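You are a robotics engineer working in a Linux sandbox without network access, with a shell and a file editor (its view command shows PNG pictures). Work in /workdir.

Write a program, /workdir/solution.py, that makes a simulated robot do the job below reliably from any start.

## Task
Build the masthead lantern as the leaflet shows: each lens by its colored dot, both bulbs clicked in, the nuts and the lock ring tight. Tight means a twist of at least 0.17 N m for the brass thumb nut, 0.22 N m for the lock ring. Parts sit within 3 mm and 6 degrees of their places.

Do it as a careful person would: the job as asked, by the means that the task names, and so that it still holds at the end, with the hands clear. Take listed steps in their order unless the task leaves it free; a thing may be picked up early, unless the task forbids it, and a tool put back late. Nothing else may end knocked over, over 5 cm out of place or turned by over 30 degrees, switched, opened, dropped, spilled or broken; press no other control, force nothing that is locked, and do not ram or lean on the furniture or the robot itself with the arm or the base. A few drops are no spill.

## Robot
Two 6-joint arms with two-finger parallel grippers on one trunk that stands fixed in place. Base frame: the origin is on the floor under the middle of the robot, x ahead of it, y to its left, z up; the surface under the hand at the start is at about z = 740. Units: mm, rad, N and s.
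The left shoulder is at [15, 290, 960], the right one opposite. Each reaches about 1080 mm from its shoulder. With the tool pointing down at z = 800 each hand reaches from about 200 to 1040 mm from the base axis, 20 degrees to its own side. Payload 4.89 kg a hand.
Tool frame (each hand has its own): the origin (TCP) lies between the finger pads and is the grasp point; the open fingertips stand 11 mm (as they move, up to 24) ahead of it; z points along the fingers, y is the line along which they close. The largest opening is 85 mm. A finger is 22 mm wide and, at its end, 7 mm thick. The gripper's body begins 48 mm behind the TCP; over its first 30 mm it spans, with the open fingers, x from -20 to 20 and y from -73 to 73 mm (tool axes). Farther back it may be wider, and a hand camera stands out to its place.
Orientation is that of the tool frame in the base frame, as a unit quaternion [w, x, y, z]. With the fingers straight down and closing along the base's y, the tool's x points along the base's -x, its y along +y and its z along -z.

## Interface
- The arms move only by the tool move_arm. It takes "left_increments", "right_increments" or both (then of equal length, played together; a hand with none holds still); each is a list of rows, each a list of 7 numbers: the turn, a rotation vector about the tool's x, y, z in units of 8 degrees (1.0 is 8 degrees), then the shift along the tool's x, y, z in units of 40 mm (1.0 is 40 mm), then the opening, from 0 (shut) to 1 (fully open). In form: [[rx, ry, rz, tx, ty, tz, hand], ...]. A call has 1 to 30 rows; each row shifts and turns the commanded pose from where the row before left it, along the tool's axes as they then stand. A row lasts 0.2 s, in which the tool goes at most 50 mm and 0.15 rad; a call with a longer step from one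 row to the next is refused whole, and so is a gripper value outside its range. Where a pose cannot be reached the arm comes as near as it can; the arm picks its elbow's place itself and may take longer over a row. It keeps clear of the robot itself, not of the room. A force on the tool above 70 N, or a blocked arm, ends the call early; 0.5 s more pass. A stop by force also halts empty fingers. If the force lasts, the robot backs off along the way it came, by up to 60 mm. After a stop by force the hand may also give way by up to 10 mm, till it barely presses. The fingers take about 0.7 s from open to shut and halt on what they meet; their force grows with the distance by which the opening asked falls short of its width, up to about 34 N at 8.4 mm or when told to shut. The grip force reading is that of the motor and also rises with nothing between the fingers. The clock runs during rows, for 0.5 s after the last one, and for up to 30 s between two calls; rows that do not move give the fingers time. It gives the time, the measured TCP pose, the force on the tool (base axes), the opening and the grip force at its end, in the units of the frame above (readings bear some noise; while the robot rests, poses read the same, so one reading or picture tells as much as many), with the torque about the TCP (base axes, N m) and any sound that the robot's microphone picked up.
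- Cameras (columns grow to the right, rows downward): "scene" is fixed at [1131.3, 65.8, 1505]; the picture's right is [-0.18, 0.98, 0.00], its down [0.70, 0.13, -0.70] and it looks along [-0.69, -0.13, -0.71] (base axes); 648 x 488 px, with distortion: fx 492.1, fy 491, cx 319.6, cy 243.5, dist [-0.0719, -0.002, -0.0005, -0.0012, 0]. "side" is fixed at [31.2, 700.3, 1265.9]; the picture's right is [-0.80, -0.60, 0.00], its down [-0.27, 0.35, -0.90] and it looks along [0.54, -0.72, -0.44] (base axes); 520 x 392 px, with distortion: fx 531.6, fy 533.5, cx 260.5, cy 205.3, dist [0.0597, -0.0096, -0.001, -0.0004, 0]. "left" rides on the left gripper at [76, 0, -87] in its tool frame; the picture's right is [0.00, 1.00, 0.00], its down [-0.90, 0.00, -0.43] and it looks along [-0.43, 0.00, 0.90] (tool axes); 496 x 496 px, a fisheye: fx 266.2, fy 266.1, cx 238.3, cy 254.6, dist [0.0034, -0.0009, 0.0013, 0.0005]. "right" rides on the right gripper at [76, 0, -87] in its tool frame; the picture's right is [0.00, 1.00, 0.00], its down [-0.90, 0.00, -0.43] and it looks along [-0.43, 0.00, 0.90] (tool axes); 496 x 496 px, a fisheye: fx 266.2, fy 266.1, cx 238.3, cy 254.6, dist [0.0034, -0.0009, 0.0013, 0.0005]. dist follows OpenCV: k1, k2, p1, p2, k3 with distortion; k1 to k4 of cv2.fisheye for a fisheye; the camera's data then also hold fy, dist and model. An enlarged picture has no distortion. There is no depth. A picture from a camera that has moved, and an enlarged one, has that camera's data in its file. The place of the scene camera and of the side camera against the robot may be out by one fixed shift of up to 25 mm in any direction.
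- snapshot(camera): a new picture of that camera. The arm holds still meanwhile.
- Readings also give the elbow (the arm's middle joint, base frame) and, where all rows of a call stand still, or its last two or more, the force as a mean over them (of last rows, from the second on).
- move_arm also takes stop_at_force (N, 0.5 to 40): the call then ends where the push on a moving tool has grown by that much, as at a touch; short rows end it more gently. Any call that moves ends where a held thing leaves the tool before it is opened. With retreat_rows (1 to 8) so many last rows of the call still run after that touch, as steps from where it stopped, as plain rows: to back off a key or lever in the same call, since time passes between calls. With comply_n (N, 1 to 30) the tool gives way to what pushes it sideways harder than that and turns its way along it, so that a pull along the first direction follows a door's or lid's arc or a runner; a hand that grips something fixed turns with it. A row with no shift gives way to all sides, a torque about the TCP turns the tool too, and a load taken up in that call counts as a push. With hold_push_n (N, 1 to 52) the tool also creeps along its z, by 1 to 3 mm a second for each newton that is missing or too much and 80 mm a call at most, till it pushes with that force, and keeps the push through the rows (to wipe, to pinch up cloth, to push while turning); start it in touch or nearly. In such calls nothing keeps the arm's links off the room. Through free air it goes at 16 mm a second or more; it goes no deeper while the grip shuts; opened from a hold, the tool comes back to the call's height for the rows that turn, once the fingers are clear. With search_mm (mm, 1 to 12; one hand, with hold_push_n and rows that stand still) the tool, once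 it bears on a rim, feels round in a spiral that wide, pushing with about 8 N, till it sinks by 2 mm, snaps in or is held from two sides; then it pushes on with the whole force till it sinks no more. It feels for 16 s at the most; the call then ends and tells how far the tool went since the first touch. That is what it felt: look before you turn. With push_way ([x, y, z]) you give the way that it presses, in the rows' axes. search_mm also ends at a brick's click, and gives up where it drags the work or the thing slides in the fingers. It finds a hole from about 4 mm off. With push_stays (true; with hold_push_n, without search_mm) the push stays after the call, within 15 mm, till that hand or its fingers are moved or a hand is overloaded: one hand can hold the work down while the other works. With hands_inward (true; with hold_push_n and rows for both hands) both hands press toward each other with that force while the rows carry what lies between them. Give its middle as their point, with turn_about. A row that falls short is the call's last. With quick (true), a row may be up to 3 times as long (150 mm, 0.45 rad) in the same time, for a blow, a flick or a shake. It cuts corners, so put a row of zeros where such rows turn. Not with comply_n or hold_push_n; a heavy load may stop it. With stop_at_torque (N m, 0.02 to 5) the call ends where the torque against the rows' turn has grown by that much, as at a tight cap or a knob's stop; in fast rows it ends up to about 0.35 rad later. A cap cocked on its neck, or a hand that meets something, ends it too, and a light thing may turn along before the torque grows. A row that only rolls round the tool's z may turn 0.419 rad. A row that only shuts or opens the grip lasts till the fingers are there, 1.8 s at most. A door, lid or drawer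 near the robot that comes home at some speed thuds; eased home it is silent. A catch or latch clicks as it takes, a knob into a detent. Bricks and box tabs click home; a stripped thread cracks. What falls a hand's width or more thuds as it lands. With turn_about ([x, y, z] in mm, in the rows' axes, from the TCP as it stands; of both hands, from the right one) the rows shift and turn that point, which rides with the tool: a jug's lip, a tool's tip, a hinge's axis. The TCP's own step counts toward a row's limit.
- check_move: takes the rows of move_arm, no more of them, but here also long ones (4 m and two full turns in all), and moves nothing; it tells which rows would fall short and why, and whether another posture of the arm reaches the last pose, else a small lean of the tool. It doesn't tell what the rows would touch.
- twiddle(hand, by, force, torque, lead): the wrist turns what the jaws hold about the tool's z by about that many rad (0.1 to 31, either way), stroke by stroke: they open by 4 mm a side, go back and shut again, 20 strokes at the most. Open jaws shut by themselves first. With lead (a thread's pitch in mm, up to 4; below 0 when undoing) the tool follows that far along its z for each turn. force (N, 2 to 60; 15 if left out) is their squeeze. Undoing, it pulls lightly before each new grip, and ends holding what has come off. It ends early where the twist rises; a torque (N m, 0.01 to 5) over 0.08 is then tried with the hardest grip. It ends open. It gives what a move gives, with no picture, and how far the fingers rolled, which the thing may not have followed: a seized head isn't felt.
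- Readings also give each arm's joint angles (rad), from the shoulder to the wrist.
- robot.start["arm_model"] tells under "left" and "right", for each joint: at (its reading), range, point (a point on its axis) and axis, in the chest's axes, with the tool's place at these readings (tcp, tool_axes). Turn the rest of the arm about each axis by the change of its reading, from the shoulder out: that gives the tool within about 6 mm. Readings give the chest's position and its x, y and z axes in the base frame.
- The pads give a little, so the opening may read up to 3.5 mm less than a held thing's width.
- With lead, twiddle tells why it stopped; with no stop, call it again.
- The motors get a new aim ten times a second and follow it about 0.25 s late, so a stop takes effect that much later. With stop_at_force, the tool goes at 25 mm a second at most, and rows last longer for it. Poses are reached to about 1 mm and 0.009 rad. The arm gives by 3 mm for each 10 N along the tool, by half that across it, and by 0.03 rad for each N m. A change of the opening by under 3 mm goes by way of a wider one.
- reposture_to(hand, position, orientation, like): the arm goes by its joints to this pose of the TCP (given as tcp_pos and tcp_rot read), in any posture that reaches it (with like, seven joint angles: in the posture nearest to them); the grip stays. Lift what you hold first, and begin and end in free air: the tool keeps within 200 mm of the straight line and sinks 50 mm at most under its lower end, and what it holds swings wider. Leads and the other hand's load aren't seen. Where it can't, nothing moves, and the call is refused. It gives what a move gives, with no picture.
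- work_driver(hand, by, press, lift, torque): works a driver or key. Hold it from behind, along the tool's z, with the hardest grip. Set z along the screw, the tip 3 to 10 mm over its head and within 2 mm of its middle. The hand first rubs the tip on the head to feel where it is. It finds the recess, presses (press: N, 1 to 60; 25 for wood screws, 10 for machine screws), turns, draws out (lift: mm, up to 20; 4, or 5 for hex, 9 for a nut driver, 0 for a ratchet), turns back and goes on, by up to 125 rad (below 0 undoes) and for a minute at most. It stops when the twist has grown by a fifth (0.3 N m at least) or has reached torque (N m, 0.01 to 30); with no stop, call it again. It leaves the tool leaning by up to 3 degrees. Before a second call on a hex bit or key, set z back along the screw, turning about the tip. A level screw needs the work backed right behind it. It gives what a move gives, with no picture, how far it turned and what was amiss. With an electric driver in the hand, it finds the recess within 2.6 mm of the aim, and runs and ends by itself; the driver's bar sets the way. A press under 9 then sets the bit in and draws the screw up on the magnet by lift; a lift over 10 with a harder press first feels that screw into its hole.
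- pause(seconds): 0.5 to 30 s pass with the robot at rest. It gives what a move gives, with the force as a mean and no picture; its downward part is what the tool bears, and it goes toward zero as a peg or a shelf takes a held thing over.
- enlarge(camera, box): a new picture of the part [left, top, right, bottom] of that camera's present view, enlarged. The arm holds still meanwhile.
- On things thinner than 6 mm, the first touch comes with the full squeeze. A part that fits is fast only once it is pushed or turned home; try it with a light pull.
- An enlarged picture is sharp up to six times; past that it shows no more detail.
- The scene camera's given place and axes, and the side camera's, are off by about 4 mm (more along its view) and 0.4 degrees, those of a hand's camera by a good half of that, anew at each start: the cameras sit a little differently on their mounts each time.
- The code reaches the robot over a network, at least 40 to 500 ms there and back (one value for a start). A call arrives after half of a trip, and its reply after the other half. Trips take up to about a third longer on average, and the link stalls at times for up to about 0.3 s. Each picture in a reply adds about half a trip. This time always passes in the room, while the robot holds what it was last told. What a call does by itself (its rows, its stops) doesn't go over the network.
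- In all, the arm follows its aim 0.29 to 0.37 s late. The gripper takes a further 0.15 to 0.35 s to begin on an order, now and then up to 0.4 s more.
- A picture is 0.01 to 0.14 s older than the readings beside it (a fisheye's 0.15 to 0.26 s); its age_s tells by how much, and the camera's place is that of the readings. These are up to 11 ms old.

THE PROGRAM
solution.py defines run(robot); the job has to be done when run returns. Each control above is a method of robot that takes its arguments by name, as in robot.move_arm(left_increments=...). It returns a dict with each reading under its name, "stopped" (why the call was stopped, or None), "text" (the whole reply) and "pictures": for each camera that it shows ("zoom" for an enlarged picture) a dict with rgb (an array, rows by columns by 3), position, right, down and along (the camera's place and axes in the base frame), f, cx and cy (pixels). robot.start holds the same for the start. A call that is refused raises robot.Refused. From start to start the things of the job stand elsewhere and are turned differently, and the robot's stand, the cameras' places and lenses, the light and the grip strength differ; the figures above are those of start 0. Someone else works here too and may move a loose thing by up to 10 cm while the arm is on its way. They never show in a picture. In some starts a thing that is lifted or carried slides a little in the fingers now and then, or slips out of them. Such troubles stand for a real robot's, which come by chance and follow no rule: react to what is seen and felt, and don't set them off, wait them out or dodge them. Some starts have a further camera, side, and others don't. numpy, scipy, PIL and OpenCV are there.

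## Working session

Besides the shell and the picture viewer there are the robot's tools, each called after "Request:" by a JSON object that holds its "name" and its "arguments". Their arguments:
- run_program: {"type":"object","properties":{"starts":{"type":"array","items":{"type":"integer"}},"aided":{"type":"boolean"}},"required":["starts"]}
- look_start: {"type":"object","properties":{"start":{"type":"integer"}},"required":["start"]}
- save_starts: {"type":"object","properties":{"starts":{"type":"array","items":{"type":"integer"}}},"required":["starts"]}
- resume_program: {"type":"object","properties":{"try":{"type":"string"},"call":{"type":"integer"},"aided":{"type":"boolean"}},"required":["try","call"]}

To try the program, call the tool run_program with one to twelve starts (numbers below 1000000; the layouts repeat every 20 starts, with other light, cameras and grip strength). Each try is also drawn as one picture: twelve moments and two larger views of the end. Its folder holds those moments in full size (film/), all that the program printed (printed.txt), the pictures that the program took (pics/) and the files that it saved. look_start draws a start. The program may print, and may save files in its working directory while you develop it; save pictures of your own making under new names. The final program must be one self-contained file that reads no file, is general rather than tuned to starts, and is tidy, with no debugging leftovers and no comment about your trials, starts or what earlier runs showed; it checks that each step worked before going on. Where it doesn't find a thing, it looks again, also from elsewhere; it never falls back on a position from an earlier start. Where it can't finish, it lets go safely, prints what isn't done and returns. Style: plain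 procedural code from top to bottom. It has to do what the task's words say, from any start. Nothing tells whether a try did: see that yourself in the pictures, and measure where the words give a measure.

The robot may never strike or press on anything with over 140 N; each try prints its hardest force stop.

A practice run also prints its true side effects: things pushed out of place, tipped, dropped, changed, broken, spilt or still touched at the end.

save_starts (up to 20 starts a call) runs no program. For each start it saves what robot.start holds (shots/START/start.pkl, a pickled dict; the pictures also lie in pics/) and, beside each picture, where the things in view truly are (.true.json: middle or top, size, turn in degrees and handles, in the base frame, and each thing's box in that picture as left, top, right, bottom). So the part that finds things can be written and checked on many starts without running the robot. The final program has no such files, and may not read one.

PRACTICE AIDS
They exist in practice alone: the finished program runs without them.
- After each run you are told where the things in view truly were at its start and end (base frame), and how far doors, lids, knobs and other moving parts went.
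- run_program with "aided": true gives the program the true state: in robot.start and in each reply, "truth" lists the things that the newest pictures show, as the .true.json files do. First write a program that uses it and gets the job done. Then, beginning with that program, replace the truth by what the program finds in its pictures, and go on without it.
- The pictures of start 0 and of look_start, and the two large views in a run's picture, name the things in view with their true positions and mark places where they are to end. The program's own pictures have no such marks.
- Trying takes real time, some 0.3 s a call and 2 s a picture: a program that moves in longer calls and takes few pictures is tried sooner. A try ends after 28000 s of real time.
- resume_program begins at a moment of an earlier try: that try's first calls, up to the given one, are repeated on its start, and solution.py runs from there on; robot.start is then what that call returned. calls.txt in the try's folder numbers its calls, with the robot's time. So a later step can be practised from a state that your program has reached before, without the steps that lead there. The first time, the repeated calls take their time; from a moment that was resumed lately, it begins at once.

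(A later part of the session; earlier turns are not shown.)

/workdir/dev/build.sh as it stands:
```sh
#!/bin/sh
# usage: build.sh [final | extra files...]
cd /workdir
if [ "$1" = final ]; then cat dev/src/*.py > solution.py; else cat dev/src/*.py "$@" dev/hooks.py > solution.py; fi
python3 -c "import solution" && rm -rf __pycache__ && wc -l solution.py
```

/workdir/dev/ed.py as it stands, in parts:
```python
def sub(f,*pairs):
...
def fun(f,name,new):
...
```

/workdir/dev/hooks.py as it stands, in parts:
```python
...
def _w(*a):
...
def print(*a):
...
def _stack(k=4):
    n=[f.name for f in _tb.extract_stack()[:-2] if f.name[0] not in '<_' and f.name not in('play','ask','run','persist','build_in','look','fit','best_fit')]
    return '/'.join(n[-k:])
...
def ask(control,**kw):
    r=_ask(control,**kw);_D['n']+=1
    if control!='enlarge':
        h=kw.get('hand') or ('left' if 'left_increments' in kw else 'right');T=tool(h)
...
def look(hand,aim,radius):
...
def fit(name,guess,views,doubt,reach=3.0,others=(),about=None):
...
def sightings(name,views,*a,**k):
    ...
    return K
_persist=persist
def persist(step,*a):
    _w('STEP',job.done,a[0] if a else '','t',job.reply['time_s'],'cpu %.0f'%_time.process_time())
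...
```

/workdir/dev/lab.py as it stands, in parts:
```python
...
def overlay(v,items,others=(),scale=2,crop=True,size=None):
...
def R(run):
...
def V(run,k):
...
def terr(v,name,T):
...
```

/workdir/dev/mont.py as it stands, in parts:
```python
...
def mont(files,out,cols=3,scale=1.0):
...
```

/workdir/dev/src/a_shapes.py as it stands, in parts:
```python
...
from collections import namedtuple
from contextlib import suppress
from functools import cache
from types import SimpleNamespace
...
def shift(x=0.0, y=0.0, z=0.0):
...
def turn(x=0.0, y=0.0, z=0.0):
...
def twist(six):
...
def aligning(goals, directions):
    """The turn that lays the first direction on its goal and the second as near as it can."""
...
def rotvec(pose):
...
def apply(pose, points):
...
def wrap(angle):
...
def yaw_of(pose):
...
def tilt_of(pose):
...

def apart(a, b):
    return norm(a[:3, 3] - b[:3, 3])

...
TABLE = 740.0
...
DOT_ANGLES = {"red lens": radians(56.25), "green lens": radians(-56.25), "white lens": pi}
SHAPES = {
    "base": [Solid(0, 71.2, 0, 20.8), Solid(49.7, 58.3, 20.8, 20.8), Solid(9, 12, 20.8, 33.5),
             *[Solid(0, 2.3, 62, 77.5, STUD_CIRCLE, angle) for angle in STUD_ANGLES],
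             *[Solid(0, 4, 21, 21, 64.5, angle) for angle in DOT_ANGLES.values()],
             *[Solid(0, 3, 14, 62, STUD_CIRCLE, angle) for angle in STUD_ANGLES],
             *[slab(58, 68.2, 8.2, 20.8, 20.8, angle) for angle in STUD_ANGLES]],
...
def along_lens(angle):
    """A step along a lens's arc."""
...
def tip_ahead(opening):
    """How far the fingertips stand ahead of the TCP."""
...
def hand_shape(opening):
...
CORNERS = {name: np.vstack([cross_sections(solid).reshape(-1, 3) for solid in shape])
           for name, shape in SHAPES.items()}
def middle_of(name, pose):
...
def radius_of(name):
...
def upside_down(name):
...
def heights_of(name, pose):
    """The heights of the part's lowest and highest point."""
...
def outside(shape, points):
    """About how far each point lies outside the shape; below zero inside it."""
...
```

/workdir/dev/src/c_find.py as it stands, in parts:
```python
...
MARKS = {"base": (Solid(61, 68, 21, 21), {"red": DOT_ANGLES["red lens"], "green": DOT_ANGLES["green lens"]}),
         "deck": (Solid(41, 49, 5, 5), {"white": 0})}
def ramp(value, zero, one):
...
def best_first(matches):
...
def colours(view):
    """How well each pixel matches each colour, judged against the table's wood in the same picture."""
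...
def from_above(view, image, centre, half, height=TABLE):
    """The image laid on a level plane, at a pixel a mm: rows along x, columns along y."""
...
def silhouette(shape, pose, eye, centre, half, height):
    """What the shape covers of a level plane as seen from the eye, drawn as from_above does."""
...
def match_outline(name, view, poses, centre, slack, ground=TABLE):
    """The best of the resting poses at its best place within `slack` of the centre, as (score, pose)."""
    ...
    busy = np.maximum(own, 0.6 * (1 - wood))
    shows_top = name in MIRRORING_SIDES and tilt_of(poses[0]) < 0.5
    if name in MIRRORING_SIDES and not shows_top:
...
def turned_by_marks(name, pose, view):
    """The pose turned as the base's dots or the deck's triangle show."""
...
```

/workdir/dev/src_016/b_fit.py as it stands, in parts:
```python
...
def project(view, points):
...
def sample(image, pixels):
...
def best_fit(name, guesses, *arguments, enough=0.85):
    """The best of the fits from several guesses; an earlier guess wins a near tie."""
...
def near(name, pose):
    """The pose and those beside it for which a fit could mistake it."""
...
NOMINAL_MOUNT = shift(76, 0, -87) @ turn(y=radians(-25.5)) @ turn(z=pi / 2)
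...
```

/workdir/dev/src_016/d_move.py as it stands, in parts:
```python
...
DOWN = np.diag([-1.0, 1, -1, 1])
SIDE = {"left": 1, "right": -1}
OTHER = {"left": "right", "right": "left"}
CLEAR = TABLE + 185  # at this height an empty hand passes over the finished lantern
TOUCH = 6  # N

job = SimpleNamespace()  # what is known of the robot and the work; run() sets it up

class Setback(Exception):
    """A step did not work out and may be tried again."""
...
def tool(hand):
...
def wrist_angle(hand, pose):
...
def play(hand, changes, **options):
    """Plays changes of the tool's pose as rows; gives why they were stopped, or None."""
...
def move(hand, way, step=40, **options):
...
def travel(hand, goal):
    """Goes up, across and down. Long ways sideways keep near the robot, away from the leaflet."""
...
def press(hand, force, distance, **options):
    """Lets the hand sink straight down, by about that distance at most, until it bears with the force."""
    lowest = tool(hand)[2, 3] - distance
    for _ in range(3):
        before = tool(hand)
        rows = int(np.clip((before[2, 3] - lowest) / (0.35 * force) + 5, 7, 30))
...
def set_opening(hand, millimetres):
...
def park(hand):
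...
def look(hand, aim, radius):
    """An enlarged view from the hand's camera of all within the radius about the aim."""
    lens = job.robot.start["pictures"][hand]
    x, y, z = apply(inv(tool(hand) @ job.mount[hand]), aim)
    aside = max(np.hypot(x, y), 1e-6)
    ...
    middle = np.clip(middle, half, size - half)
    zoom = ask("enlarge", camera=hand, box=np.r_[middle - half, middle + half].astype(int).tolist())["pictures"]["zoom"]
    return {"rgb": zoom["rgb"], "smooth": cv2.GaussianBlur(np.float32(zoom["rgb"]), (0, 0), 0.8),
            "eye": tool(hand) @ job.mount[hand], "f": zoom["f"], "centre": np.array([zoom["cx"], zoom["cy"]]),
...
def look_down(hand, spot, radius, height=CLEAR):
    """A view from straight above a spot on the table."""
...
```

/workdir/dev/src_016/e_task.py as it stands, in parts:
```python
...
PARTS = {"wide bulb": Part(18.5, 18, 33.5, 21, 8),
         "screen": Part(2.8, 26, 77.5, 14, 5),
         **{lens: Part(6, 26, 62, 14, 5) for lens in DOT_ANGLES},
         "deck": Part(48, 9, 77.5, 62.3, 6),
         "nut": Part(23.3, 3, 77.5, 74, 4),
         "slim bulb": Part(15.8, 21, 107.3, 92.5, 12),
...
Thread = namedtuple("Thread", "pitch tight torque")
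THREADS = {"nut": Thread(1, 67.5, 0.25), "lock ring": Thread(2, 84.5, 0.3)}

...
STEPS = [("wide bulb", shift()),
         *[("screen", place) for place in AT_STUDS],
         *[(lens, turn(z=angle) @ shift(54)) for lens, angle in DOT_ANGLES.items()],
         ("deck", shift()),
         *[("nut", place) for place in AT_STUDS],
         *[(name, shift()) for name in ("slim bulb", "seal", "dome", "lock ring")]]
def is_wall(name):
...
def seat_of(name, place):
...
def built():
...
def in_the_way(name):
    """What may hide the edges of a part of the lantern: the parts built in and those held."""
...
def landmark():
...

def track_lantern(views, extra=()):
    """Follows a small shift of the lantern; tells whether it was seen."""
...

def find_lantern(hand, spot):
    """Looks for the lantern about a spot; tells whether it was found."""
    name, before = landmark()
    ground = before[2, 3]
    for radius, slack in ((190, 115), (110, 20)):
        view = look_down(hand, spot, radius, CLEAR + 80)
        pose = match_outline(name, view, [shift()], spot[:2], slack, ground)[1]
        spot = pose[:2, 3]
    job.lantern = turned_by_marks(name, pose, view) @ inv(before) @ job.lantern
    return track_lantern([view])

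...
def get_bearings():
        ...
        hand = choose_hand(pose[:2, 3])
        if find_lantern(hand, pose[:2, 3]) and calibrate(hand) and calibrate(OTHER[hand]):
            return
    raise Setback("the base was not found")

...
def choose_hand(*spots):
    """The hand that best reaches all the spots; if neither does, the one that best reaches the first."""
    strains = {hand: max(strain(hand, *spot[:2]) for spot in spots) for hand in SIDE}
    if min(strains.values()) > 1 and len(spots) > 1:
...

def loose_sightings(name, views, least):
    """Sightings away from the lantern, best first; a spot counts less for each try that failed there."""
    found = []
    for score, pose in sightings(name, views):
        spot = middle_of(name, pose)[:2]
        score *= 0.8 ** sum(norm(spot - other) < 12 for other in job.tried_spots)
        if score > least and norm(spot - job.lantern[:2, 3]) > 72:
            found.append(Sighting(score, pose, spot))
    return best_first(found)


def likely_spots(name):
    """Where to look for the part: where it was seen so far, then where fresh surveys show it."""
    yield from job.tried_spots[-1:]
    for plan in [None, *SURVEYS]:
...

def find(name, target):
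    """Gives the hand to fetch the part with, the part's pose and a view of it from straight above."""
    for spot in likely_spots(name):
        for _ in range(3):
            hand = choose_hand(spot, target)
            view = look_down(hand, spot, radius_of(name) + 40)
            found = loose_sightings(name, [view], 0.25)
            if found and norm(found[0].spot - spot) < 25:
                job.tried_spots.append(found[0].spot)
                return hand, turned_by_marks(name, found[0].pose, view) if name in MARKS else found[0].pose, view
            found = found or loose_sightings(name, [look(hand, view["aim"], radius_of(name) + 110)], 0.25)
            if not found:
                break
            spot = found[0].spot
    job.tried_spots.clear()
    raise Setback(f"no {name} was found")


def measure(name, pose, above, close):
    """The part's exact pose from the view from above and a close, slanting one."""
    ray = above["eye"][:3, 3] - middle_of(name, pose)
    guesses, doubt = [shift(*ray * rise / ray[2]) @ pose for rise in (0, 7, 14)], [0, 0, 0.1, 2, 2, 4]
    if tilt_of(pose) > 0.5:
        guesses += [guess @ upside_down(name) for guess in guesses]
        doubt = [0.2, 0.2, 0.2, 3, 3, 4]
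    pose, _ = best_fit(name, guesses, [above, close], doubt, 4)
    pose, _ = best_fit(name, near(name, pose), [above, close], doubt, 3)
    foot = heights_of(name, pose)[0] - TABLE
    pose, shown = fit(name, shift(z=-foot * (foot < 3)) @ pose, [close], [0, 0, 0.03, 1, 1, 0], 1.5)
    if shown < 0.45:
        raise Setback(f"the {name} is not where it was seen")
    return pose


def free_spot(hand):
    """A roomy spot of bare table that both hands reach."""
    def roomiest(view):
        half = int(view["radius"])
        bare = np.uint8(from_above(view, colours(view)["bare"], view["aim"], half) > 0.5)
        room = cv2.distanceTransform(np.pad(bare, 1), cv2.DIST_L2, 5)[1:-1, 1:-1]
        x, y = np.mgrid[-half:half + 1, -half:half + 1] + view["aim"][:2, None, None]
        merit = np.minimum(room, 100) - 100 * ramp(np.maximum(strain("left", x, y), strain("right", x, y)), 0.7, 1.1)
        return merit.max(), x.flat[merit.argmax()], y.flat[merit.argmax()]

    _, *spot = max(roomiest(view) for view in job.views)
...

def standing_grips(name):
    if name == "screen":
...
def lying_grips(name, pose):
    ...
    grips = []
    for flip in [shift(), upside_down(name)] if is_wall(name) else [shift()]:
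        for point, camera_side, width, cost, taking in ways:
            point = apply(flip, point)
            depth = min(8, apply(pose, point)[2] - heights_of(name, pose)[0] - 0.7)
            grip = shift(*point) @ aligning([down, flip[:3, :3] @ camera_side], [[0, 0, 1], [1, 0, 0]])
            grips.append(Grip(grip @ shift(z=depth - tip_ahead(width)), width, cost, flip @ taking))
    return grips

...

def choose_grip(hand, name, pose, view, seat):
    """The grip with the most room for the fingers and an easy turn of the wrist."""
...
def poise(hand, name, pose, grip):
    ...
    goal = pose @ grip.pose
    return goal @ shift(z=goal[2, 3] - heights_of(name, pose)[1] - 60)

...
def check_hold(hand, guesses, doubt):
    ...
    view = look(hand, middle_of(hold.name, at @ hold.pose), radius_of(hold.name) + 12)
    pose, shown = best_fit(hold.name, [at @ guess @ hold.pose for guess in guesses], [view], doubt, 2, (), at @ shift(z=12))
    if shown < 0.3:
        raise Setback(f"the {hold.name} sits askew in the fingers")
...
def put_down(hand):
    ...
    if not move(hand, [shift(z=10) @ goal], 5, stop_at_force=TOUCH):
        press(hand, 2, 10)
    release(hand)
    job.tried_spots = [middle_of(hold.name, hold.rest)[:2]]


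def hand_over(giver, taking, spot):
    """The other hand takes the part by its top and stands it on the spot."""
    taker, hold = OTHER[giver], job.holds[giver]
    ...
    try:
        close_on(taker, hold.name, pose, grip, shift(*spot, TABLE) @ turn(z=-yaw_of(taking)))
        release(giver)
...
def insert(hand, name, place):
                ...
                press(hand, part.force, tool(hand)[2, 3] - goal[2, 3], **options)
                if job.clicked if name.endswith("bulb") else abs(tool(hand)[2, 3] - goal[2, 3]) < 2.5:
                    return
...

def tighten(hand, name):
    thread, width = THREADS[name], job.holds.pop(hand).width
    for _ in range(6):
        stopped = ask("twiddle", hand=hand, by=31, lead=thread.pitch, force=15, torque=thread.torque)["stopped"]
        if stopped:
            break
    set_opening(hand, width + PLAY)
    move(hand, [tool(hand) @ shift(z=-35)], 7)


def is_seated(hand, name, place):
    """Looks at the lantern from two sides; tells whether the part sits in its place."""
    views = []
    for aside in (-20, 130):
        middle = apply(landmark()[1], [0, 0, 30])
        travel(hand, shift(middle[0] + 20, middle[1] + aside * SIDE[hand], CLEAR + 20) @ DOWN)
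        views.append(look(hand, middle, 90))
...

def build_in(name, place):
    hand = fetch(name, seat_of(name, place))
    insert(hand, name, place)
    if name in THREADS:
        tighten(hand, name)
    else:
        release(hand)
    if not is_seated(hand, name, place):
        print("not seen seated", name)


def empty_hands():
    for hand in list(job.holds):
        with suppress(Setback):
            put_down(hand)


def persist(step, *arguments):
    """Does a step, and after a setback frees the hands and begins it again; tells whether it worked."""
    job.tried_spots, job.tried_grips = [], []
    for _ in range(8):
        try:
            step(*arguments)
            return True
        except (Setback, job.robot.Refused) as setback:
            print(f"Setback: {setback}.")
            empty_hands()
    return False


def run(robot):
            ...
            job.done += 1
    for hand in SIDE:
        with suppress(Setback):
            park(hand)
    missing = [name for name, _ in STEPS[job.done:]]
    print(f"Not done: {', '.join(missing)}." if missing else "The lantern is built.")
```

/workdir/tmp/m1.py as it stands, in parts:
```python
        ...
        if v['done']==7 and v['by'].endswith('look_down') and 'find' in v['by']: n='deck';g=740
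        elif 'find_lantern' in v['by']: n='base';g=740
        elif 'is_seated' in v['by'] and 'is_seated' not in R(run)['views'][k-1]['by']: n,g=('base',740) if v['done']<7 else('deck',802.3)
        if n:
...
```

```bash
cd /workdir && ./py - <<'P'
from ed import *
sub('d','''    lens = job.robot.start["pictures"][hand]
''','''    ask("pause", seconds=0.5)  # a picture is older than the readings, so the arm has to be at rest
    lens = job.robot.start["pictures"][hand]
''','''    zoom = ask("enlarge", camera=hand, box=np.r_[middle - half, middle + half].astype(int).tolist())["pictures"]["zoom"]
''','''    box = np.r_[middle - half, middle + half].astype(int).tolist()
    zoom = ask("enlarge", camera=hand, box=box)["pictures"]["zoom"]
''','''    for _ in range(3):
        before = tool(hand)''','''    for _ in range(6):
        before = tool(hand)''')
sub('e','''"lock ring": Thread(2, 84.5, 0.3)}''','''"lock ring": Thread(2, 84.5, 0.4)}
FREE_TWIST = 0.25  # N m: with more, the lantern turns along on the table unless it is pressed down''')
fun('e','find_lantern','''
def find_lantern(hand, spot):
    """Looks for the lantern about a spot; tells whether it was found."""
    name, before = landmark()
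    for radius, slack in ((190, 115), (110, 20)):
        view = look_down(hand, spot, radius, CLEAR + 80)
        pose = match_outline(name, view, [shift()], spot[:2], slack, before[2, 3])[1]
        spot = pose[:2, 3]
    return track_lantern([view], [turned_by_marks(name, pose, view), pose @ turn(z=yaw_of(before))])
''')
fun('e','track_lantern','''
def track_lantern(views, guesses=None, extra=()):
    """Measures the lantern's place anew, by default near where it was; tells whether it was seen."""
    name, before = landmark()
    others = [*in_the_way(name), *extra]
    pose, shown = best_fit(name, guesses or near(name, before), views, [0, 0, 0.05, 3, 3, 0], 3, others, enough=0.65)
    if shown > 0.35:
        job.lantern = pose @ inv(before) @ job.lantern
    return shown > 0.35
''')
fun('e','loose_sightings','''
def loose_sightings(name, views, least):
    """Sightings away from the lantern, best first; a spot counts less if a close look showed nothing."""
    found = []
    for score, pose in sightings(name, views):
        spot = middle_of(name, pose)[:2]
        score *= 0.7 ** sum(norm(spot - other) < 12 for other in job.wrong_spots)
        if score > least and norm(spot - job.lantern[:2, 3]) > 72:
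            found.append(Sighting(score, pose, spot))
    return best_first(found)
''')
sub('e','yield from job.tried_spots[-1:]','''if job.last_spot is not None:
        yield job.last_spot''')
fun('e','find','''
def find(name, target):
    """Gives the hand to fetch the part with, the part's pose and a view of it from straight above."""
    for spot in likely_spots(name):
        for _ in range(3):
            hand = choose_hand(spot, target)
            view = look_down(hand, spot, radius_of(name) + 40)
            found = loose_sightings(name, [view], 0.2)
            if found and norm(found[0].spot - spot) < 25:
                _, pose, job.last_spot = found[0]
                return hand, turned_by_marks(name, pose, view) if name in MARKS else pose, view
            found = found or loose_sightings(name, [look(hand, view["aim"], radius_of(name) + 110)], 0.2)
            if not found:
                break
            spot = found[0].spot
    job.wrong_spots.clear()
    raise Setback(f"no {name} was found")
''')
fun('e','measure','''
def measure(name, pose, above, close):
    """The part's exact pose from the view from above and a close, slanting one."""
    middle = middle_of(name, pose)
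    ray = above["eye"][:3, 3] - middle
    turns, doubt = [shift()], [0, 0, 0.1, 2, 2, 4]
    if is_lying(pose):
        turns = [turn(z=quarter * pi / 2) for quarter in range(4)] + [turn(*pi * pose[:3, 2])]
        doubt = [0.2, 0.2, 0.2, 3, 3, 4]
    guesses = [shift(*middle + ray * rise / ray[2]) @ change @ shift(*-middle) @ pose
               for change in turns for rise in (0, 7, 14)]
    pose, _ = best_fit(name, guesses, [above, close], doubt, 4)
    pose, _ = best_fit(name, near(name, pose), [above, close], doubt, 3)
    foot = heights_of(name, pose)[0] - TABLE
    pose, shown = fit(name, shift(z=-foot * (foot < 3)) @ pose, [close], [0, 0, 0.03, 1, 1, 0], 1.5)
    if shown < 0.48:
        job.wrong_spots.append(middle[:2])
        raise Setback(f"the {name} is not where it was seen")
    return pose
''')
sub('a','''def apart(a, b):''','''def is_lying(pose):
    return tilt_of(pose) > 0.5


def apart(a, b):''')
sub('c','tilt_of(poses[0]) < 0.5','not is_lying(poses[0])')
fun('e','standing_grips','''
def standing_grips(name, leans):
    if name == "screen":
        places = [(shift(21), 0), (shift(30), 0.1), (shift(21) @ turn(z=pi), 0.15)]
    elif name in DOT_ANGLES:
        places = [(along_lens(along) @ turn(z=side), abs(along) / 4)
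                  for along in (0, 0.35, -0.35) for side in (pi / 2, -pi / 2)]
    else:
        places = [(turn(z=yaw), 0) for yaw in radians(np.arange(0, 360, 15))]
    part = PARTS[name]
    return [Grip(from_top(name, place, part.tip + 11 * abs(lean), lean), part.width, cost + abs(lean))
            for place, cost in places for lean in leans]
''')
sub('e','''    for flip in [shift(), upside_down(name)] if is_wall(name) else [shift()]:
        for point, camera_side, width, cost, taking in ways:
            point = apply(flip, point)
            depth = min(8, apply(pose, point)[2] - heights_of(name, pose)[0] - 0.7)
            grip = shift(*point) @ aligning([down, flip[:3, :3] @ camera_side], [[0, 0, 1], [1, 0, 0]])
            grips.append(Grip(grip @ shift(z=depth - tip_ahead(width)), width, cost, flip @ taking))
''','''    for point, camera_side, width, cost, taking in ways:
        depth = min(8, apply(pose, point)[2] - heights_of(name, pose)[0] - 0.7)
        grip = shift(*point) @ aligning([down, camera_side], [[0, 0, 1], [1, 0, 0]])
        grips.append(Grip(grip @ shift(z=depth - tip_ahead(width)), width, cost, taking))
''')
fun('e','choose_grip','''
def choose_grip(hand, name, pose, view, seat, may_lean):
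    """The grip with the most room for the hand and the arm at ease, and the part's pose that goes with it."""
    half, centre, ground = 100, middle_of(name, pose)[:2], heights_of(name, pose)[0]
    own = cv2.dilate(silhouette(SHAPES[name], pose, view["eye"][:3, 3], centre, half, ground), np.ones((6, 6)))
    clutter = np.float32(from_above(view, 1 - colours(view)["bare"], centre, half, ground) * (1 - own))
    lantern = np.vstack([apply(at, CORNERS[other]) - [0, 0, drop] for other, at in built() for drop in (0, 25)])

    def cluttered(at, xs, ys):
        x, y = np.meshgrid(np.linspace(*xs, 12), np.r_[np.linspace(*ys, 12), -np.linspace(*ys, 12)])
        spots = apply(at, np.stack([x, y, np.full(x.shape, 22)], -1))[..., :2] - centre + half
        return sample(clutter, spots[..., ::-1]).mean()

    def cost(option):
        grip, at = option[0], option[1] @ option[0].pose
        edge, wrists = grip.width / 2, [wrist_angle(hand, at)]
        if grip.taking is not None:
            meeting = meeting_pose(hand, grip.pose, grip.taking)
            wrists += [1.2 * yaw_of(meeting @ grip.pose), 1.2 * yaw_of(meeting @ grip.taking)]
        elif is_wall(name) or name == "deck":
            wrists.append(wrist_angle(hand, seat @ grip.pose))
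        unease = (0.01 * norm(wrists) + 5 * ramp(max(np.abs(wrists)), 2.8, 3.1)
                  + 0.015 * norm(rotvec(inv(at) @ tool(hand))) + 3 * ramp(strain(hand, apply(at, WRIST)), 1, 1.2))
        gap = outside(hand_shape(grip.width + PLAY), apply(inv(at), lantern)).min()
        crowding = (2 * cluttered(at, (-12, 12), (edge, edge + 15)) + 0.5 * cluttered(at, (-18, 18), (edge, edge + 24))
                    + 0.1 * cluttered(at, (-20, 20), (edge + 24, 75)) + 0.1 * ramp((at @ NOMINAL_MOUNT)[0, 3], 650, 850)
                    + 2 * ramp(gap, 3, -15) + 0.1 * ramp(gap, 20, 3))
        failures = sum(apart(at, other) < 6 and abs(at[:3, 1] @ other[:3, 1]) > 0.9 for other in job.tried_grips)
        return grip.cost + unease + crowding + 0.3 * failures

    if is_lying(pose):
        poses = [pose, pose @ upside_down(name)] if is_wall(name) else [pose]
        return min(((grip, pose) for pose in poses for grip in lying_grips(name, pose)), key=cost)
    return min(((grip, pose) for grip in standing_grips(name, (0, 0.3, -0.3) if may_lean else (0,))), key=cost)
''')
fun('d','strain','''
def strain(hand, spot):
    """0 in the middle of the ring that the hand reaches pointing down, 1 at the ring's edges."""
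    return abs(np.hypot(spot[0] - 60, spot[1] - 420 * SIDE[hand]) - 600) / 310
''')
sub('d','TOUCH = 6  # N\n','TOUCH = 6  # N\nWRIST = [0, 0, -200]  # in the tool\'s frame\n')
sub('e','strain(hand, *spot[:2]) for','strain(hand, spot) for',
'''        x, y = np.mgrid[-half:half + 1, -half:half + 1] + view["aim"][:2, None, None]
        merit = np.minimum(room, 100) - 100 * ramp(np.maximum(strain("left", x, y), strain("right", x, y)), 0.7, 1.1)
        return merit.max(), x.flat[merit.argmax()], y.flat[merit.argmax()]
''','''        spots = np.mgrid[-half:half + 1, -half:half + 1] + view["aim"][:2, None, None]
        merit = np.minimum(room, 100) - 100 * ramp(np.maximum(strain("left", spots), strain("right", spots)), 0.7, 1.1)
        return merit.max(), *spots.reshape(2, -1)[:, merit.argmax()]
''',
'''    return goal @ shift(z=goal[2, 3] - heights_of(name, pose)[1] - 60)''','''    return goal @ shift(z=goal[2, 3] - max(heights_of(name, pose)[1], TABLE + 28) - 60)''',
'''        press(hand, 2, 10)
    release(hand)
    job.tried_spots = [middle_of(hold.name, hold.rest)[:2]]''','''        press(hand, 2, tool(hand)[2, 3] - goal[2, 3])
    release(hand)
    job.last_spot = middle_of(hold.name, hold.rest)[:2]''',
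'''    pose, shown = best_fit(hold.name, [at @ guess @ hold.pose for guess in guesses], [view], doubt, 2, (), at @ shift(z=12))
''','''    guesses = [at @ guess @ hold.pose for guess in guesses]
    pose, shown = best_fit(hold.name, guesses, [view], doubt, 2, (), at @ shift(z=12))
''')
fun('e','fetch','''
def pick_up(hand, name, pose, above, seat, may_lean):
    """Hovers over the part, measures it, grips it and lifts it a little; gives the grip."""
    grip, pose = choose_grip(hand, name, pose, above, seat, may_lean)
    travel(hand, poise(hand, name, pose, grip))
    pose = measure(name, pose, above, look(hand, middle_of(name, pose), radius_of(name) + 20))
    grip, pose = choose_grip(hand, name, pose, above, seat, may_lean)
    move(hand, [poise(hand, name, pose, grip)] * 3, 10)
    job.tried_grips.append(pose @ grip.pose)
    close_on(hand, name, pose, grip, pose)
    job.tried_grips.clear()
    if not is_lying(pose):
        in_hand = check_hold(hand, [shift(x) for x in (0, -4, 4)], [0, 0, 0, 2, 0.2, 0])
        if apart(in_hand, job.holds[hand].pose) > 1.5:
            release(hand)
            raise Setback(f"the {name} moved as the fingers closed")
    move(hand, [shift(z=15) @ tool(hand)], 5)
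    return grip


def fetch(name, seat):
    """Gets the part, upright, into a hand that reaches its seat; gives that hand.

    A part that lies, or that stands at the edge of the reach, is first stood on a free spot.
    """
    for _ in range(4):
        hand, pose, above = find(name, seat[:2, 3])
        is_handy = not is_lying(pose) and max(strain(hand, at[:2, 3]) for at in (pose, seat)) <= 1
        spot = None if is_handy else shift(*free_spot(hand), TABLE)
        grip = pick_up(hand, name, pose, above, seat, not is_handy)
        if is_handy:
            return hand
        if grip.taking is None:
            job.holds[hand] = job.holds[hand]._replace(rest=spot @ turn(z=-yaw_of(grip.pose)))
            put_down(hand)
        else:
            hand_over(hand, grip.taking, spot @ turn(z=-yaw_of(grip.taking)))
    raise Setback(f"the {name} does not stay upright")
''')
sub('e','''def hand_over(giver, taking, spot):
    """The other hand takes the part by its top and stands it on the spot."""''','''def hand_over(giver, taking, rest):
    """The other hand takes the part by its top and stands it on the table."""''',
'shift(*spot, TABLE) @ turn(z=-yaw_of(taking)))','rest)',
'abs(tool(hand)[2, 3] - goal[2, 3]) < 2.5','-4 < tool(hand)[2, 3] - goal[2, 3] < 2.3')
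fun('e','tighten','''
def tighten(hand, name):
    """Spins the part down its thread; tells whether it took the full twist."""
    pitch, _, torque = THREADS[name]
    first_twist = torque if torque <= FREE_TWIST else 0.15
    for _ in range(8):
        stopped = ask("twiddle", hand=hand, by=31, lead=pitch, force=15, torque=first_twist)["stopped"]
        if stopped:
            break
    if "torque" not in (stopped or ""):
        return False
    if first_twist < torque:
        set_opening(hand, 0)
        stopped = play(hand, [shift()] * 4 + [turn(z=0.02)] * 26, hold_push_n=10, stop_at_torque=torque)
    return "torque" in (stopped or "")
''')
fun('e','is_seated','''
def look_at_seat(hand, name, place):
    """Looks at the lantern from two sides; gives the pose of the part just fitted."""
    for height in (CLEAR + 20, CLEAR + 60):
        middle, views = apply(landmark()[1], [0, 0, 30]), []
        yaw = wrap(2 * yaw_of(job.lantern @ place)) / 2 if name == "screen" else 0
        for aside in (-70, 70):
            travel(hand, shift(*middle[:2], height) @ turn(z=yaw) @ shift(20, aside) @ DOWN)
            views.append(look(hand, middle, 90))
        if not track_lantern(views, extra=[(SHAPES[name], seat_of(name, place))]):
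            find_lantern(hand, job.lantern[:2, 3])
            continue
        guesses = [shift(z=rise) @ seat_of(name, place) for rise in (0, 4, 8)]
        pose, shown = best_fit(name, guesses, views, [0, 0, 0.01, 1, 1, 3], 2, in_the_way(name), enough=0.75)
        if shown > 0.45:
            return pose
    raise Setback(f"the {name} is not in its place")
''')
fun('e','build_in','''
def build_in(name, place):
    """Fetches and fits a part, and pushes it again while it sits high or loose; tells whether it is home."""
    hand = fetch(name, seat_of(name, place))
    insert(hand, name, place)
    hold = job.holds[hand]
    grip = Grip(turn(z=yaw_of(inv(job.lantern @ place) @ tool(hand) @ hold.pose)) @ inv(hold.pose), hold.width)
    for tries_left in (3, 2, 1, 0):
        is_fast = name not in THREADS or tighten(hand, name)
        release(hand)
        pose = look_at_seat(hand, name, place)
        if is_fast and apart(pose, seat_of(name, place)) < 3:
            return True
        if tries_left:
            travel(hand, poise(hand, name, pose, grip))
            close_on(hand, name, pose, grip, pose)
            press(hand, PARTS[name].force, 8, search_mm=2)
    return False
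''')
fun('e','persist','''
def persist(step, *arguments):
    """Does a step, and after a setback frees the hands and begins it again; tells whether it worked."""
    job.last_spot, job.wrong_spots, job.tried_grips = None, [], []
    for _ in range(12):
        try:
            for hand in list(job.holds):
                put_down(hand)
            return step(*arguments)
        except (Setback, job.robot.Refused) as setback:
            print(f"Setback: {setback}.")
    return False
''')
fun('e','empty_hands','''
def withdraw():
    for hand in SIDE:
        park(hand)
''')
sub('e','''    for hand in SIDE:
        with suppress(Setback):
            park(hand)
''','''    persist(withdraw)
''','''calibrate(OTHER[hand]):
            return
''','''calibrate(OTHER[hand]):
            return True
''')
sub('a','from contextlib import suppress\n','')
sub('/workdir/dev/hooks.py',"if control!='enlarge':","if control not in('enlarge','pause'):",
"_persist=persist\n","""_insert=insert
def insert(hand,name,place):
    _insert(hand,name,place);_w('   DEPTH',name,'%.1f'%((tool(hand)@job.holds[hand].pose)[2,3]-TABLE-PARTS[name].seat),'grip',job.reply[hand+'_grip_force'])
_persist=persist
""")
P
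dev/build.sh; awk 'length>120{print FILENAME": "FNR}' dev/src/*.py
```

```text
1305 solution.py
```

```bash
cd /workdir && grep -rhoE "it turns too hard[^'\[]*|the grip shut on nothing[^'\[]*" runs/*/printed.txt runs/*/log.txt | sort | uniq -c | head; cat > tmp/m2.py <<'P'
from lab import *
ims=[]
job.wrong_spots=[]
for run in ['016_start24','016_start39','016_start31']:
    vs=R(run)['views']
    for k,v in enumerate(vs):
        F=[f for f in R(run)['fits'] if f['by'].endswith('measure') and f['views'][-1]==k]
        if F and is_lying(F[0]['guess']):
            f=F[0];a,c=[V(run,j) for j in f['views']];n=f['name']
            try: T=measure(n,f['guess'],a,c)
            except Setback as e: print(run,k,e);T=f['guess']
            print(run,k,terr(c,n,T),'%.2f'%fit(n,T,[c],[0]*6,1)[1],np.round(heights_of(n,T),1))
            ims+=[overlay(x,[(n,T)],(),2,False,496) for x in(a,c)]
mont(ims,'/workdir/tmp/a.png',6,0.6)
P
./py tmp/m2.py
```

```text
      1 it turns too hard, or the strokes slip, at about 0.23 N m
      1 it turns too hard, or the strokes slip, at about 0.23 N m 
      2 the grip shut on nothing
      2 the grip shut on nothing 
016_start24 47 [ 0.4 -0.1  0.   0.  -0.5] 0.92 [740.  758.7]
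016_start24 50 [-0.8 -0.5  0.2  0.   0.1] 0.86 [740.  759.2]
016_start24 53 [-1.  -0.5  0.3  0.   0.6] 0.82 [740.  759.3]
016_start24 56 [-0.8 -0.4  0.2  0.  -0.1] 0.85 [740.  759.1]
016_start24 103 [-0.1 -0.4 -0.3  0.  -0.3] 0.82 [740. 758.]
016_start24 106 [-0.2 -0.3 -0.   0.   0.3] 0.75 [740.  758.5]
016_start39 47 [-0.2  0.1  1.7 -0.   2.7] 0.75 [740.  755.7]
016_start39 50 [-0.5 -0.1  0.6 -0.   0.1] 0.71 [740.  753.4]
016_start39 53 [-0.3  0.6  0.6 -0.   0.5] 0.68 [740.  753.4]
016_start39 58 [ 0.5  0.2  0.4 -0.  -0. ] 0.74 [740. 753.]
016_start31 34 [-1.3  0.4  1.5 -0.   3.4] 0.86 [740. 760.]
```

View /workdir/tmp/a.png

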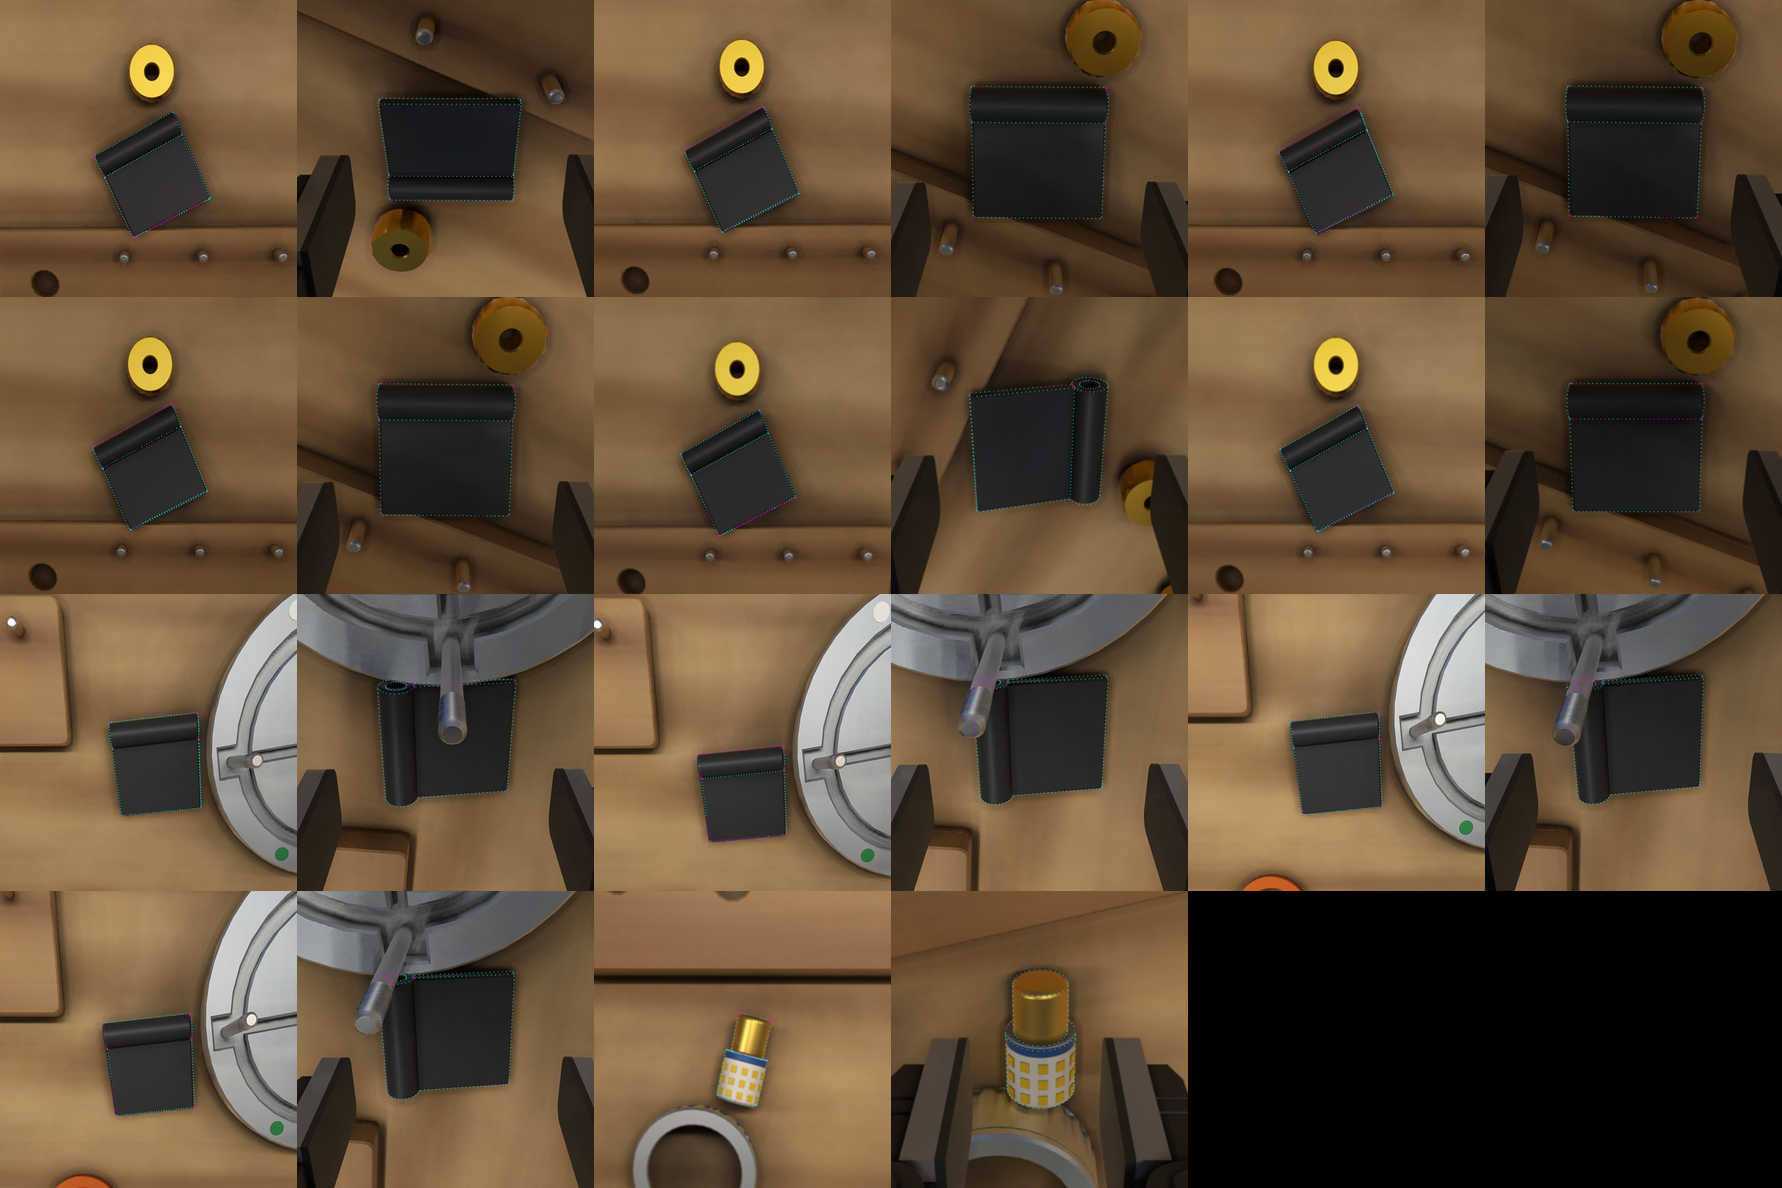

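```bash
cd /workdir && cat > tmp/m3.py <<'P'
from lab import *
import time
ims=[]
def setjob(v):
    q=np.roll(Rotation.from_matrix(v['tool'][:3,:3]).as_quat(),1);h=v['hand']
    vars(job).update(wrong_spots=[],tried_grips=[],lantern=v['lantern'],done=v['done'],reply={h+'_tcp_pos':v['tool'][:3,3],h+'_tcp_rot':q})
for run,k in [('016_start24',47),('016_start39',47),('016_start31',34),('016_start26',60)]:
    F=[f for f in R(run)['fits'] if f['by'].endswith('measure') and f['views'][-1]==k]
    f=F[0];a,c=[V(run,j) for j in f['views']];n=f['name'];setjob(a);T=measure(n,f['guess'],a,c)
    for i in range(3):
        t0=time.time();g,P=choose_grip(a['hand'],n,T,a,seat_of(*STEPS[a['done']]),True);at=P@g.pose;job.tried_grips.append(at)
        L=np.vstack([apply(p,CORNERS[o])-[0,0,d] for o,p in built() for d in(0,25)])
        print(run,at[:3,3],np.degrees(yaw_of(at)).round(),at[:3,2],g.cost,'gap %.1f'%outside(hand_shape(g.width+PLAY),apply(inv(at),L)).min(),'%.2f'%(time.time()-t0))
        im=a['rgb'].copy();w=g.width/2+PLAY/2
        for s in(1,-1): cv2.polylines(im,[np.int32(project(a,apply(at,[[x,s*y,22] for x,y in((-11,w),(11,w),(11,w+7),(-11,w+7))])))],True,(0,255,0),2)
        cv2.line(im,*[tuple(p) for p in np.int32(project(a,apply(at,[[0,0,22],[30,0,22]])))],(255,0,0),2);ims.append(cv2.resize(im,(496,496)))
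mont(ims,'/workdir/tmp/a.png',6,0.5)
P
./py tmp/m3.py
```

```text
016_start24 [ 412.27 -174.33  761.77] 26.0 [ 0.   -0.01 -1.  ] 0 gap 110.7 0.04
016_start24 [ 412.27 -174.33  761.77] 26.0 [ 0.   -0.01 -1.  ] 0 gap 110.7 0.01
016_start24 [ 412.27 -174.33  761.77] 26.0 [ 0.   -0.01 -1.  ] 0 gap 110.7 0.01
016_start39 [477.17 130.3  761.59] -85.0 [-0.    0.05 -1.  ] 0.1 gap 7.6 0.03
016_start39 [477.17 130.3  761.59] -85.0 [-0.    0.05 -1.  ] 0.1 gap 7.6 0.01
016_start39 [477.17 130.3  761.59] -85.0 [-0.    0.05 -1.  ] 0.1 gap 7.6 0.01
016_start31 [ 584.2  -225.94  767.35] -13.0 [-0.06  0.01 -1.  ] 0 gap 186.6 0.03
016_start31 [ 584.2  -225.94  767.35] -13.0 [-0.06  0.01 -1.  ] 0 gap 186.6 0.00
016_start31 [ 584.2  -225.94  767.35] -13.0 [-0.06  0.01 -1.  ] 0 gap 186.6 0.00
016_start26 [302.27 524.68 792.2 ] 39.0 [-0.23 -0.19 -0.96] 0.3 gap 256.6 0.04
016_start26 [287.02 513.41 792.2 ] 19.0 [-0.28 -0.1  -0.96] 0.38749999999999996 gap 262.2 0.01
016_start26 [312.73 540.5  792.2 ] 59.0 [-0.15 -0.25 -0.96] 0.38749999999999996 gap 200.0 0.01
```

View /workdir/tmp/a.png

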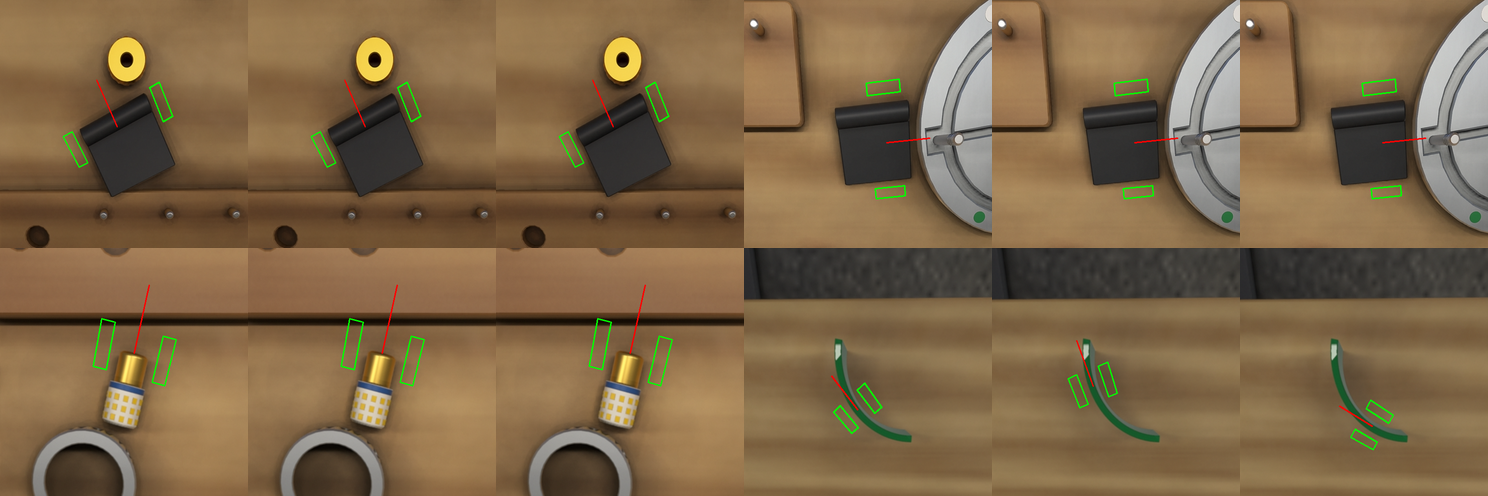

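```bash
cd /workdir && ./py - <<'P'
from ed import *
fun('e','measure','''
def measure(name, pose, above, close):
    """The part's exact pose, on the table or on another thing, from the view from above and a close one."""
    spot, guesses, lean = middle_of(name, pose), near(name, pose), 0.2 * is_lying(pose)
    ray = above["eye"][:3, 3] - spot
    pose, shown = best_fit(name, guesses, [above, close], [0, 0, 0.1, 3, 3, 0], 3, enough=0.8)
    if shown < 0.8:
        guesses = [shift(*ray * rise / ray[2]) @ guess for guess in guesses for rise in (6, 14)]
        raised, better = best_fit(name, guesses, [above, close], [lean, lean, 0.1, 3, 3, 4], 4)
        raised, better = fit(name, raised, [above, close], [lean, lean, 0.1, 3, 3, 4], 2)
        if better > shown + 0.08:
            pose = shift(z=max(0, TABLE - heights_of(name, raised)[0])) @ raised
    pose, shown = fit(name, pose, [close], [0, 0, 0.03, 1, 1, 0], 1.5)
    if shown < 0.48:
        job.wrong_spots.append(spot[:2])
        raise Setback(f"the {name} is not where it was seen")
    return pose
''')
fun('b','near','''
def near(name, pose):
    """The pose and those for which it is easily mistaken."""
    if is_lying(pose):
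        middle = shift(*middle_of(name, pose))
        turns = [turn(z=quarter * pi / 2) for quarter in range(4)] + [turn(*pi * pose[:3, 2])]
        return [middle @ change @ inv(middle) @ pose for change in turns]
    if name in DOT_ANGLES:
        return [pose @ along_lens(angle) for angle in (0, 0.1, -0.1, 0.2, -0.2)]
    return [pose] + [shift(3 * np.cos(angle), 3 * np.sin(angle)) @ pose for angle in np.arange(6) * pi / 3]
''')
P
cat > tmp/m2.py <<'P'
from lab import *
import time,collections,lab
job.wrong_spots=[];S=collections.defaultdict(list)
_b=lab.best_fit;Q=[]
def bf(*a,**k):
    r=_b(*a,**k);Q.append(round(r[1],2));return r
lab.best_fit=bf
for run in sorted(glob.glob('runs/'+sys.argv[1]+'*')):
    run=run[5:];vs=R(run)['views']
    for k,v in enumerate(vs):
        F=[f for f in R(run)['fits'] if f['by'].endswith('measure') and f['views'][-1]==k]
        if F:
            f=F[0];a,c=[V(run,j) for j in f['views']];n=f['name'];t0=time.time();Q.clear()
            try: T=measure(n,turned_by_marks(n,f['guess'],a) if n=='deck' else f['guess'],a,c)
            except Setback as e: print(run,k,e,Q);continue
            e=terr(c,n,T);q=fit(n,T,[c],[0]*6,1)[1];S[n].append([norm(e[:2]),abs(e[2]),abs(e[3]),-q,time.time()-t0])
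            if is_lying(T) or heights_of(n,T)[0]>740.1 or norm(e[:2])>1.2: print(run,k,n,e,Q,'%.2f'%q,np.round(heights_of(n,T),1))
for n in S: print(n,np.mean(S[n],0),np.max(S[n],0))
P
./py tmp/m2.py 016
```

```text
016_start22 46 screen [ 0.  -0.9 -0.4  0.5  0. ] [0.79, 0.92] 0.96 [747.6 795.6]
016_start22 69 the white lens is not where it was seen [0.42, 0.42]
016_start23 124 seal [-1.2 -0.8 -0.   0.   0. ] [0.81] 0.90 [740. 748.]
016_start24 47 screen [ 0.4 -0.1  0.  -0.   0.5] [0.52, 0.83] 0.92 [740.  758.7]
016_start24 50 screen [-0.8 -0.5  0.2  0.   0.1] [0.63, 0.86] 0.87 [740.  759.2]
016_start24 53 screen [-1.  -0.5  0.3  0.   0.6] [0.6, 0.86] 0.82 [740.  759.3]
016_start24 56 screen [-0.8 -0.4  0.2  0.  -0.1] [0.62, 0.87] 0.85 [740.  759.1]
016_start24 103 screen [-0.1 -0.4 -0.3  0.  -0.3] [0.55, 0.81] 0.82 [740. 758.]
016_start24 106 screen [-0.2 -0.3 -0.1  0.   0.3] [0.58, 0.78] 0.75 [740.  758.5]
016_start26 60 green lens [-0.8 -0.9 -0.2  0.   0. ] [0.85] 0.84 [740.  787.6]
016_start31 27 the wide bulb is not where it was seen [0.38, 0.41]
016_start31 34 wide bulb [-0.7  0.2  0.4 -0.   0. ] [0.78, 0.79] 0.82 [740.  758.9]
016_start39 47 screen [-0.2 -0.2  0.4 -0.   0. ] [0.77, 0.78] 0.73 [740.  753.1]
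016_start39 50 screen [-0.5 -0.2  0.4 -0.   0. ] [0.7, 0.72] 0.71 [740.  753.1]
016_start39 53 screen [-0.2  0.5  0.4 -0.   0. ] [0.75, 0.75] 0.68 [740.  753.1]
016_start39 58 screen [ 0.5  0.2  0.4 -0.   0. ] [0.71, 0.76] 0.74 [740.  753.1]
016_start39 134 the dome is not where it was seen [0.39, 0.4]
wide bulb [ 0.68  1.    0.   -0.91  0.07] [ 0.99  1.1   0.   -0.82  0.3 ]
screen [ 0.62  0.11  0.24 -0.87  0.19] [ 1.12  0.4   0.7  -0.68  0.6 ]
red lens [ 0.56  0.2   0.58 -0.87  0.05] [ 0.67  0.2   1.5  -0.82  0.05]
green lens [ 0.88  0.2   0.41 -0.89  0.07] [ 1.2   0.2   0.8  -0.84  0.18]
white lens [ 0.58  0.2   0.73 -0.96  0.1 ] [ 0.85  0.2   0.9  -0.92  0.4 ]
deck [ 0.69  0.9   0.25 -0.86  0.84] [ 1.1   0.9   0.4  -0.83  1.13]
nut [ 0.43  0.    0.   -0.78  0.06] [ 0.73  0.    0.   -0.74  0.36]
slim bulb [ 0.53  1.28  0.   -0.9   0.03] [ 0.94  1.3   0.   -0.87  0.03]
seal [ 0.83  0.    0.   -0.89  0.05] [ 1.44  0.    0.   -0.87  0.05]
dome [ 0.56  0.9   0.   -0.68  0.72] [ 0.67  0.9   0.   -0.63  0.77]
lock ring [ 0.43  0.7   0.   -0.87  0.94] [ 0.71  0.7   0.   -0.81  0.95]
```

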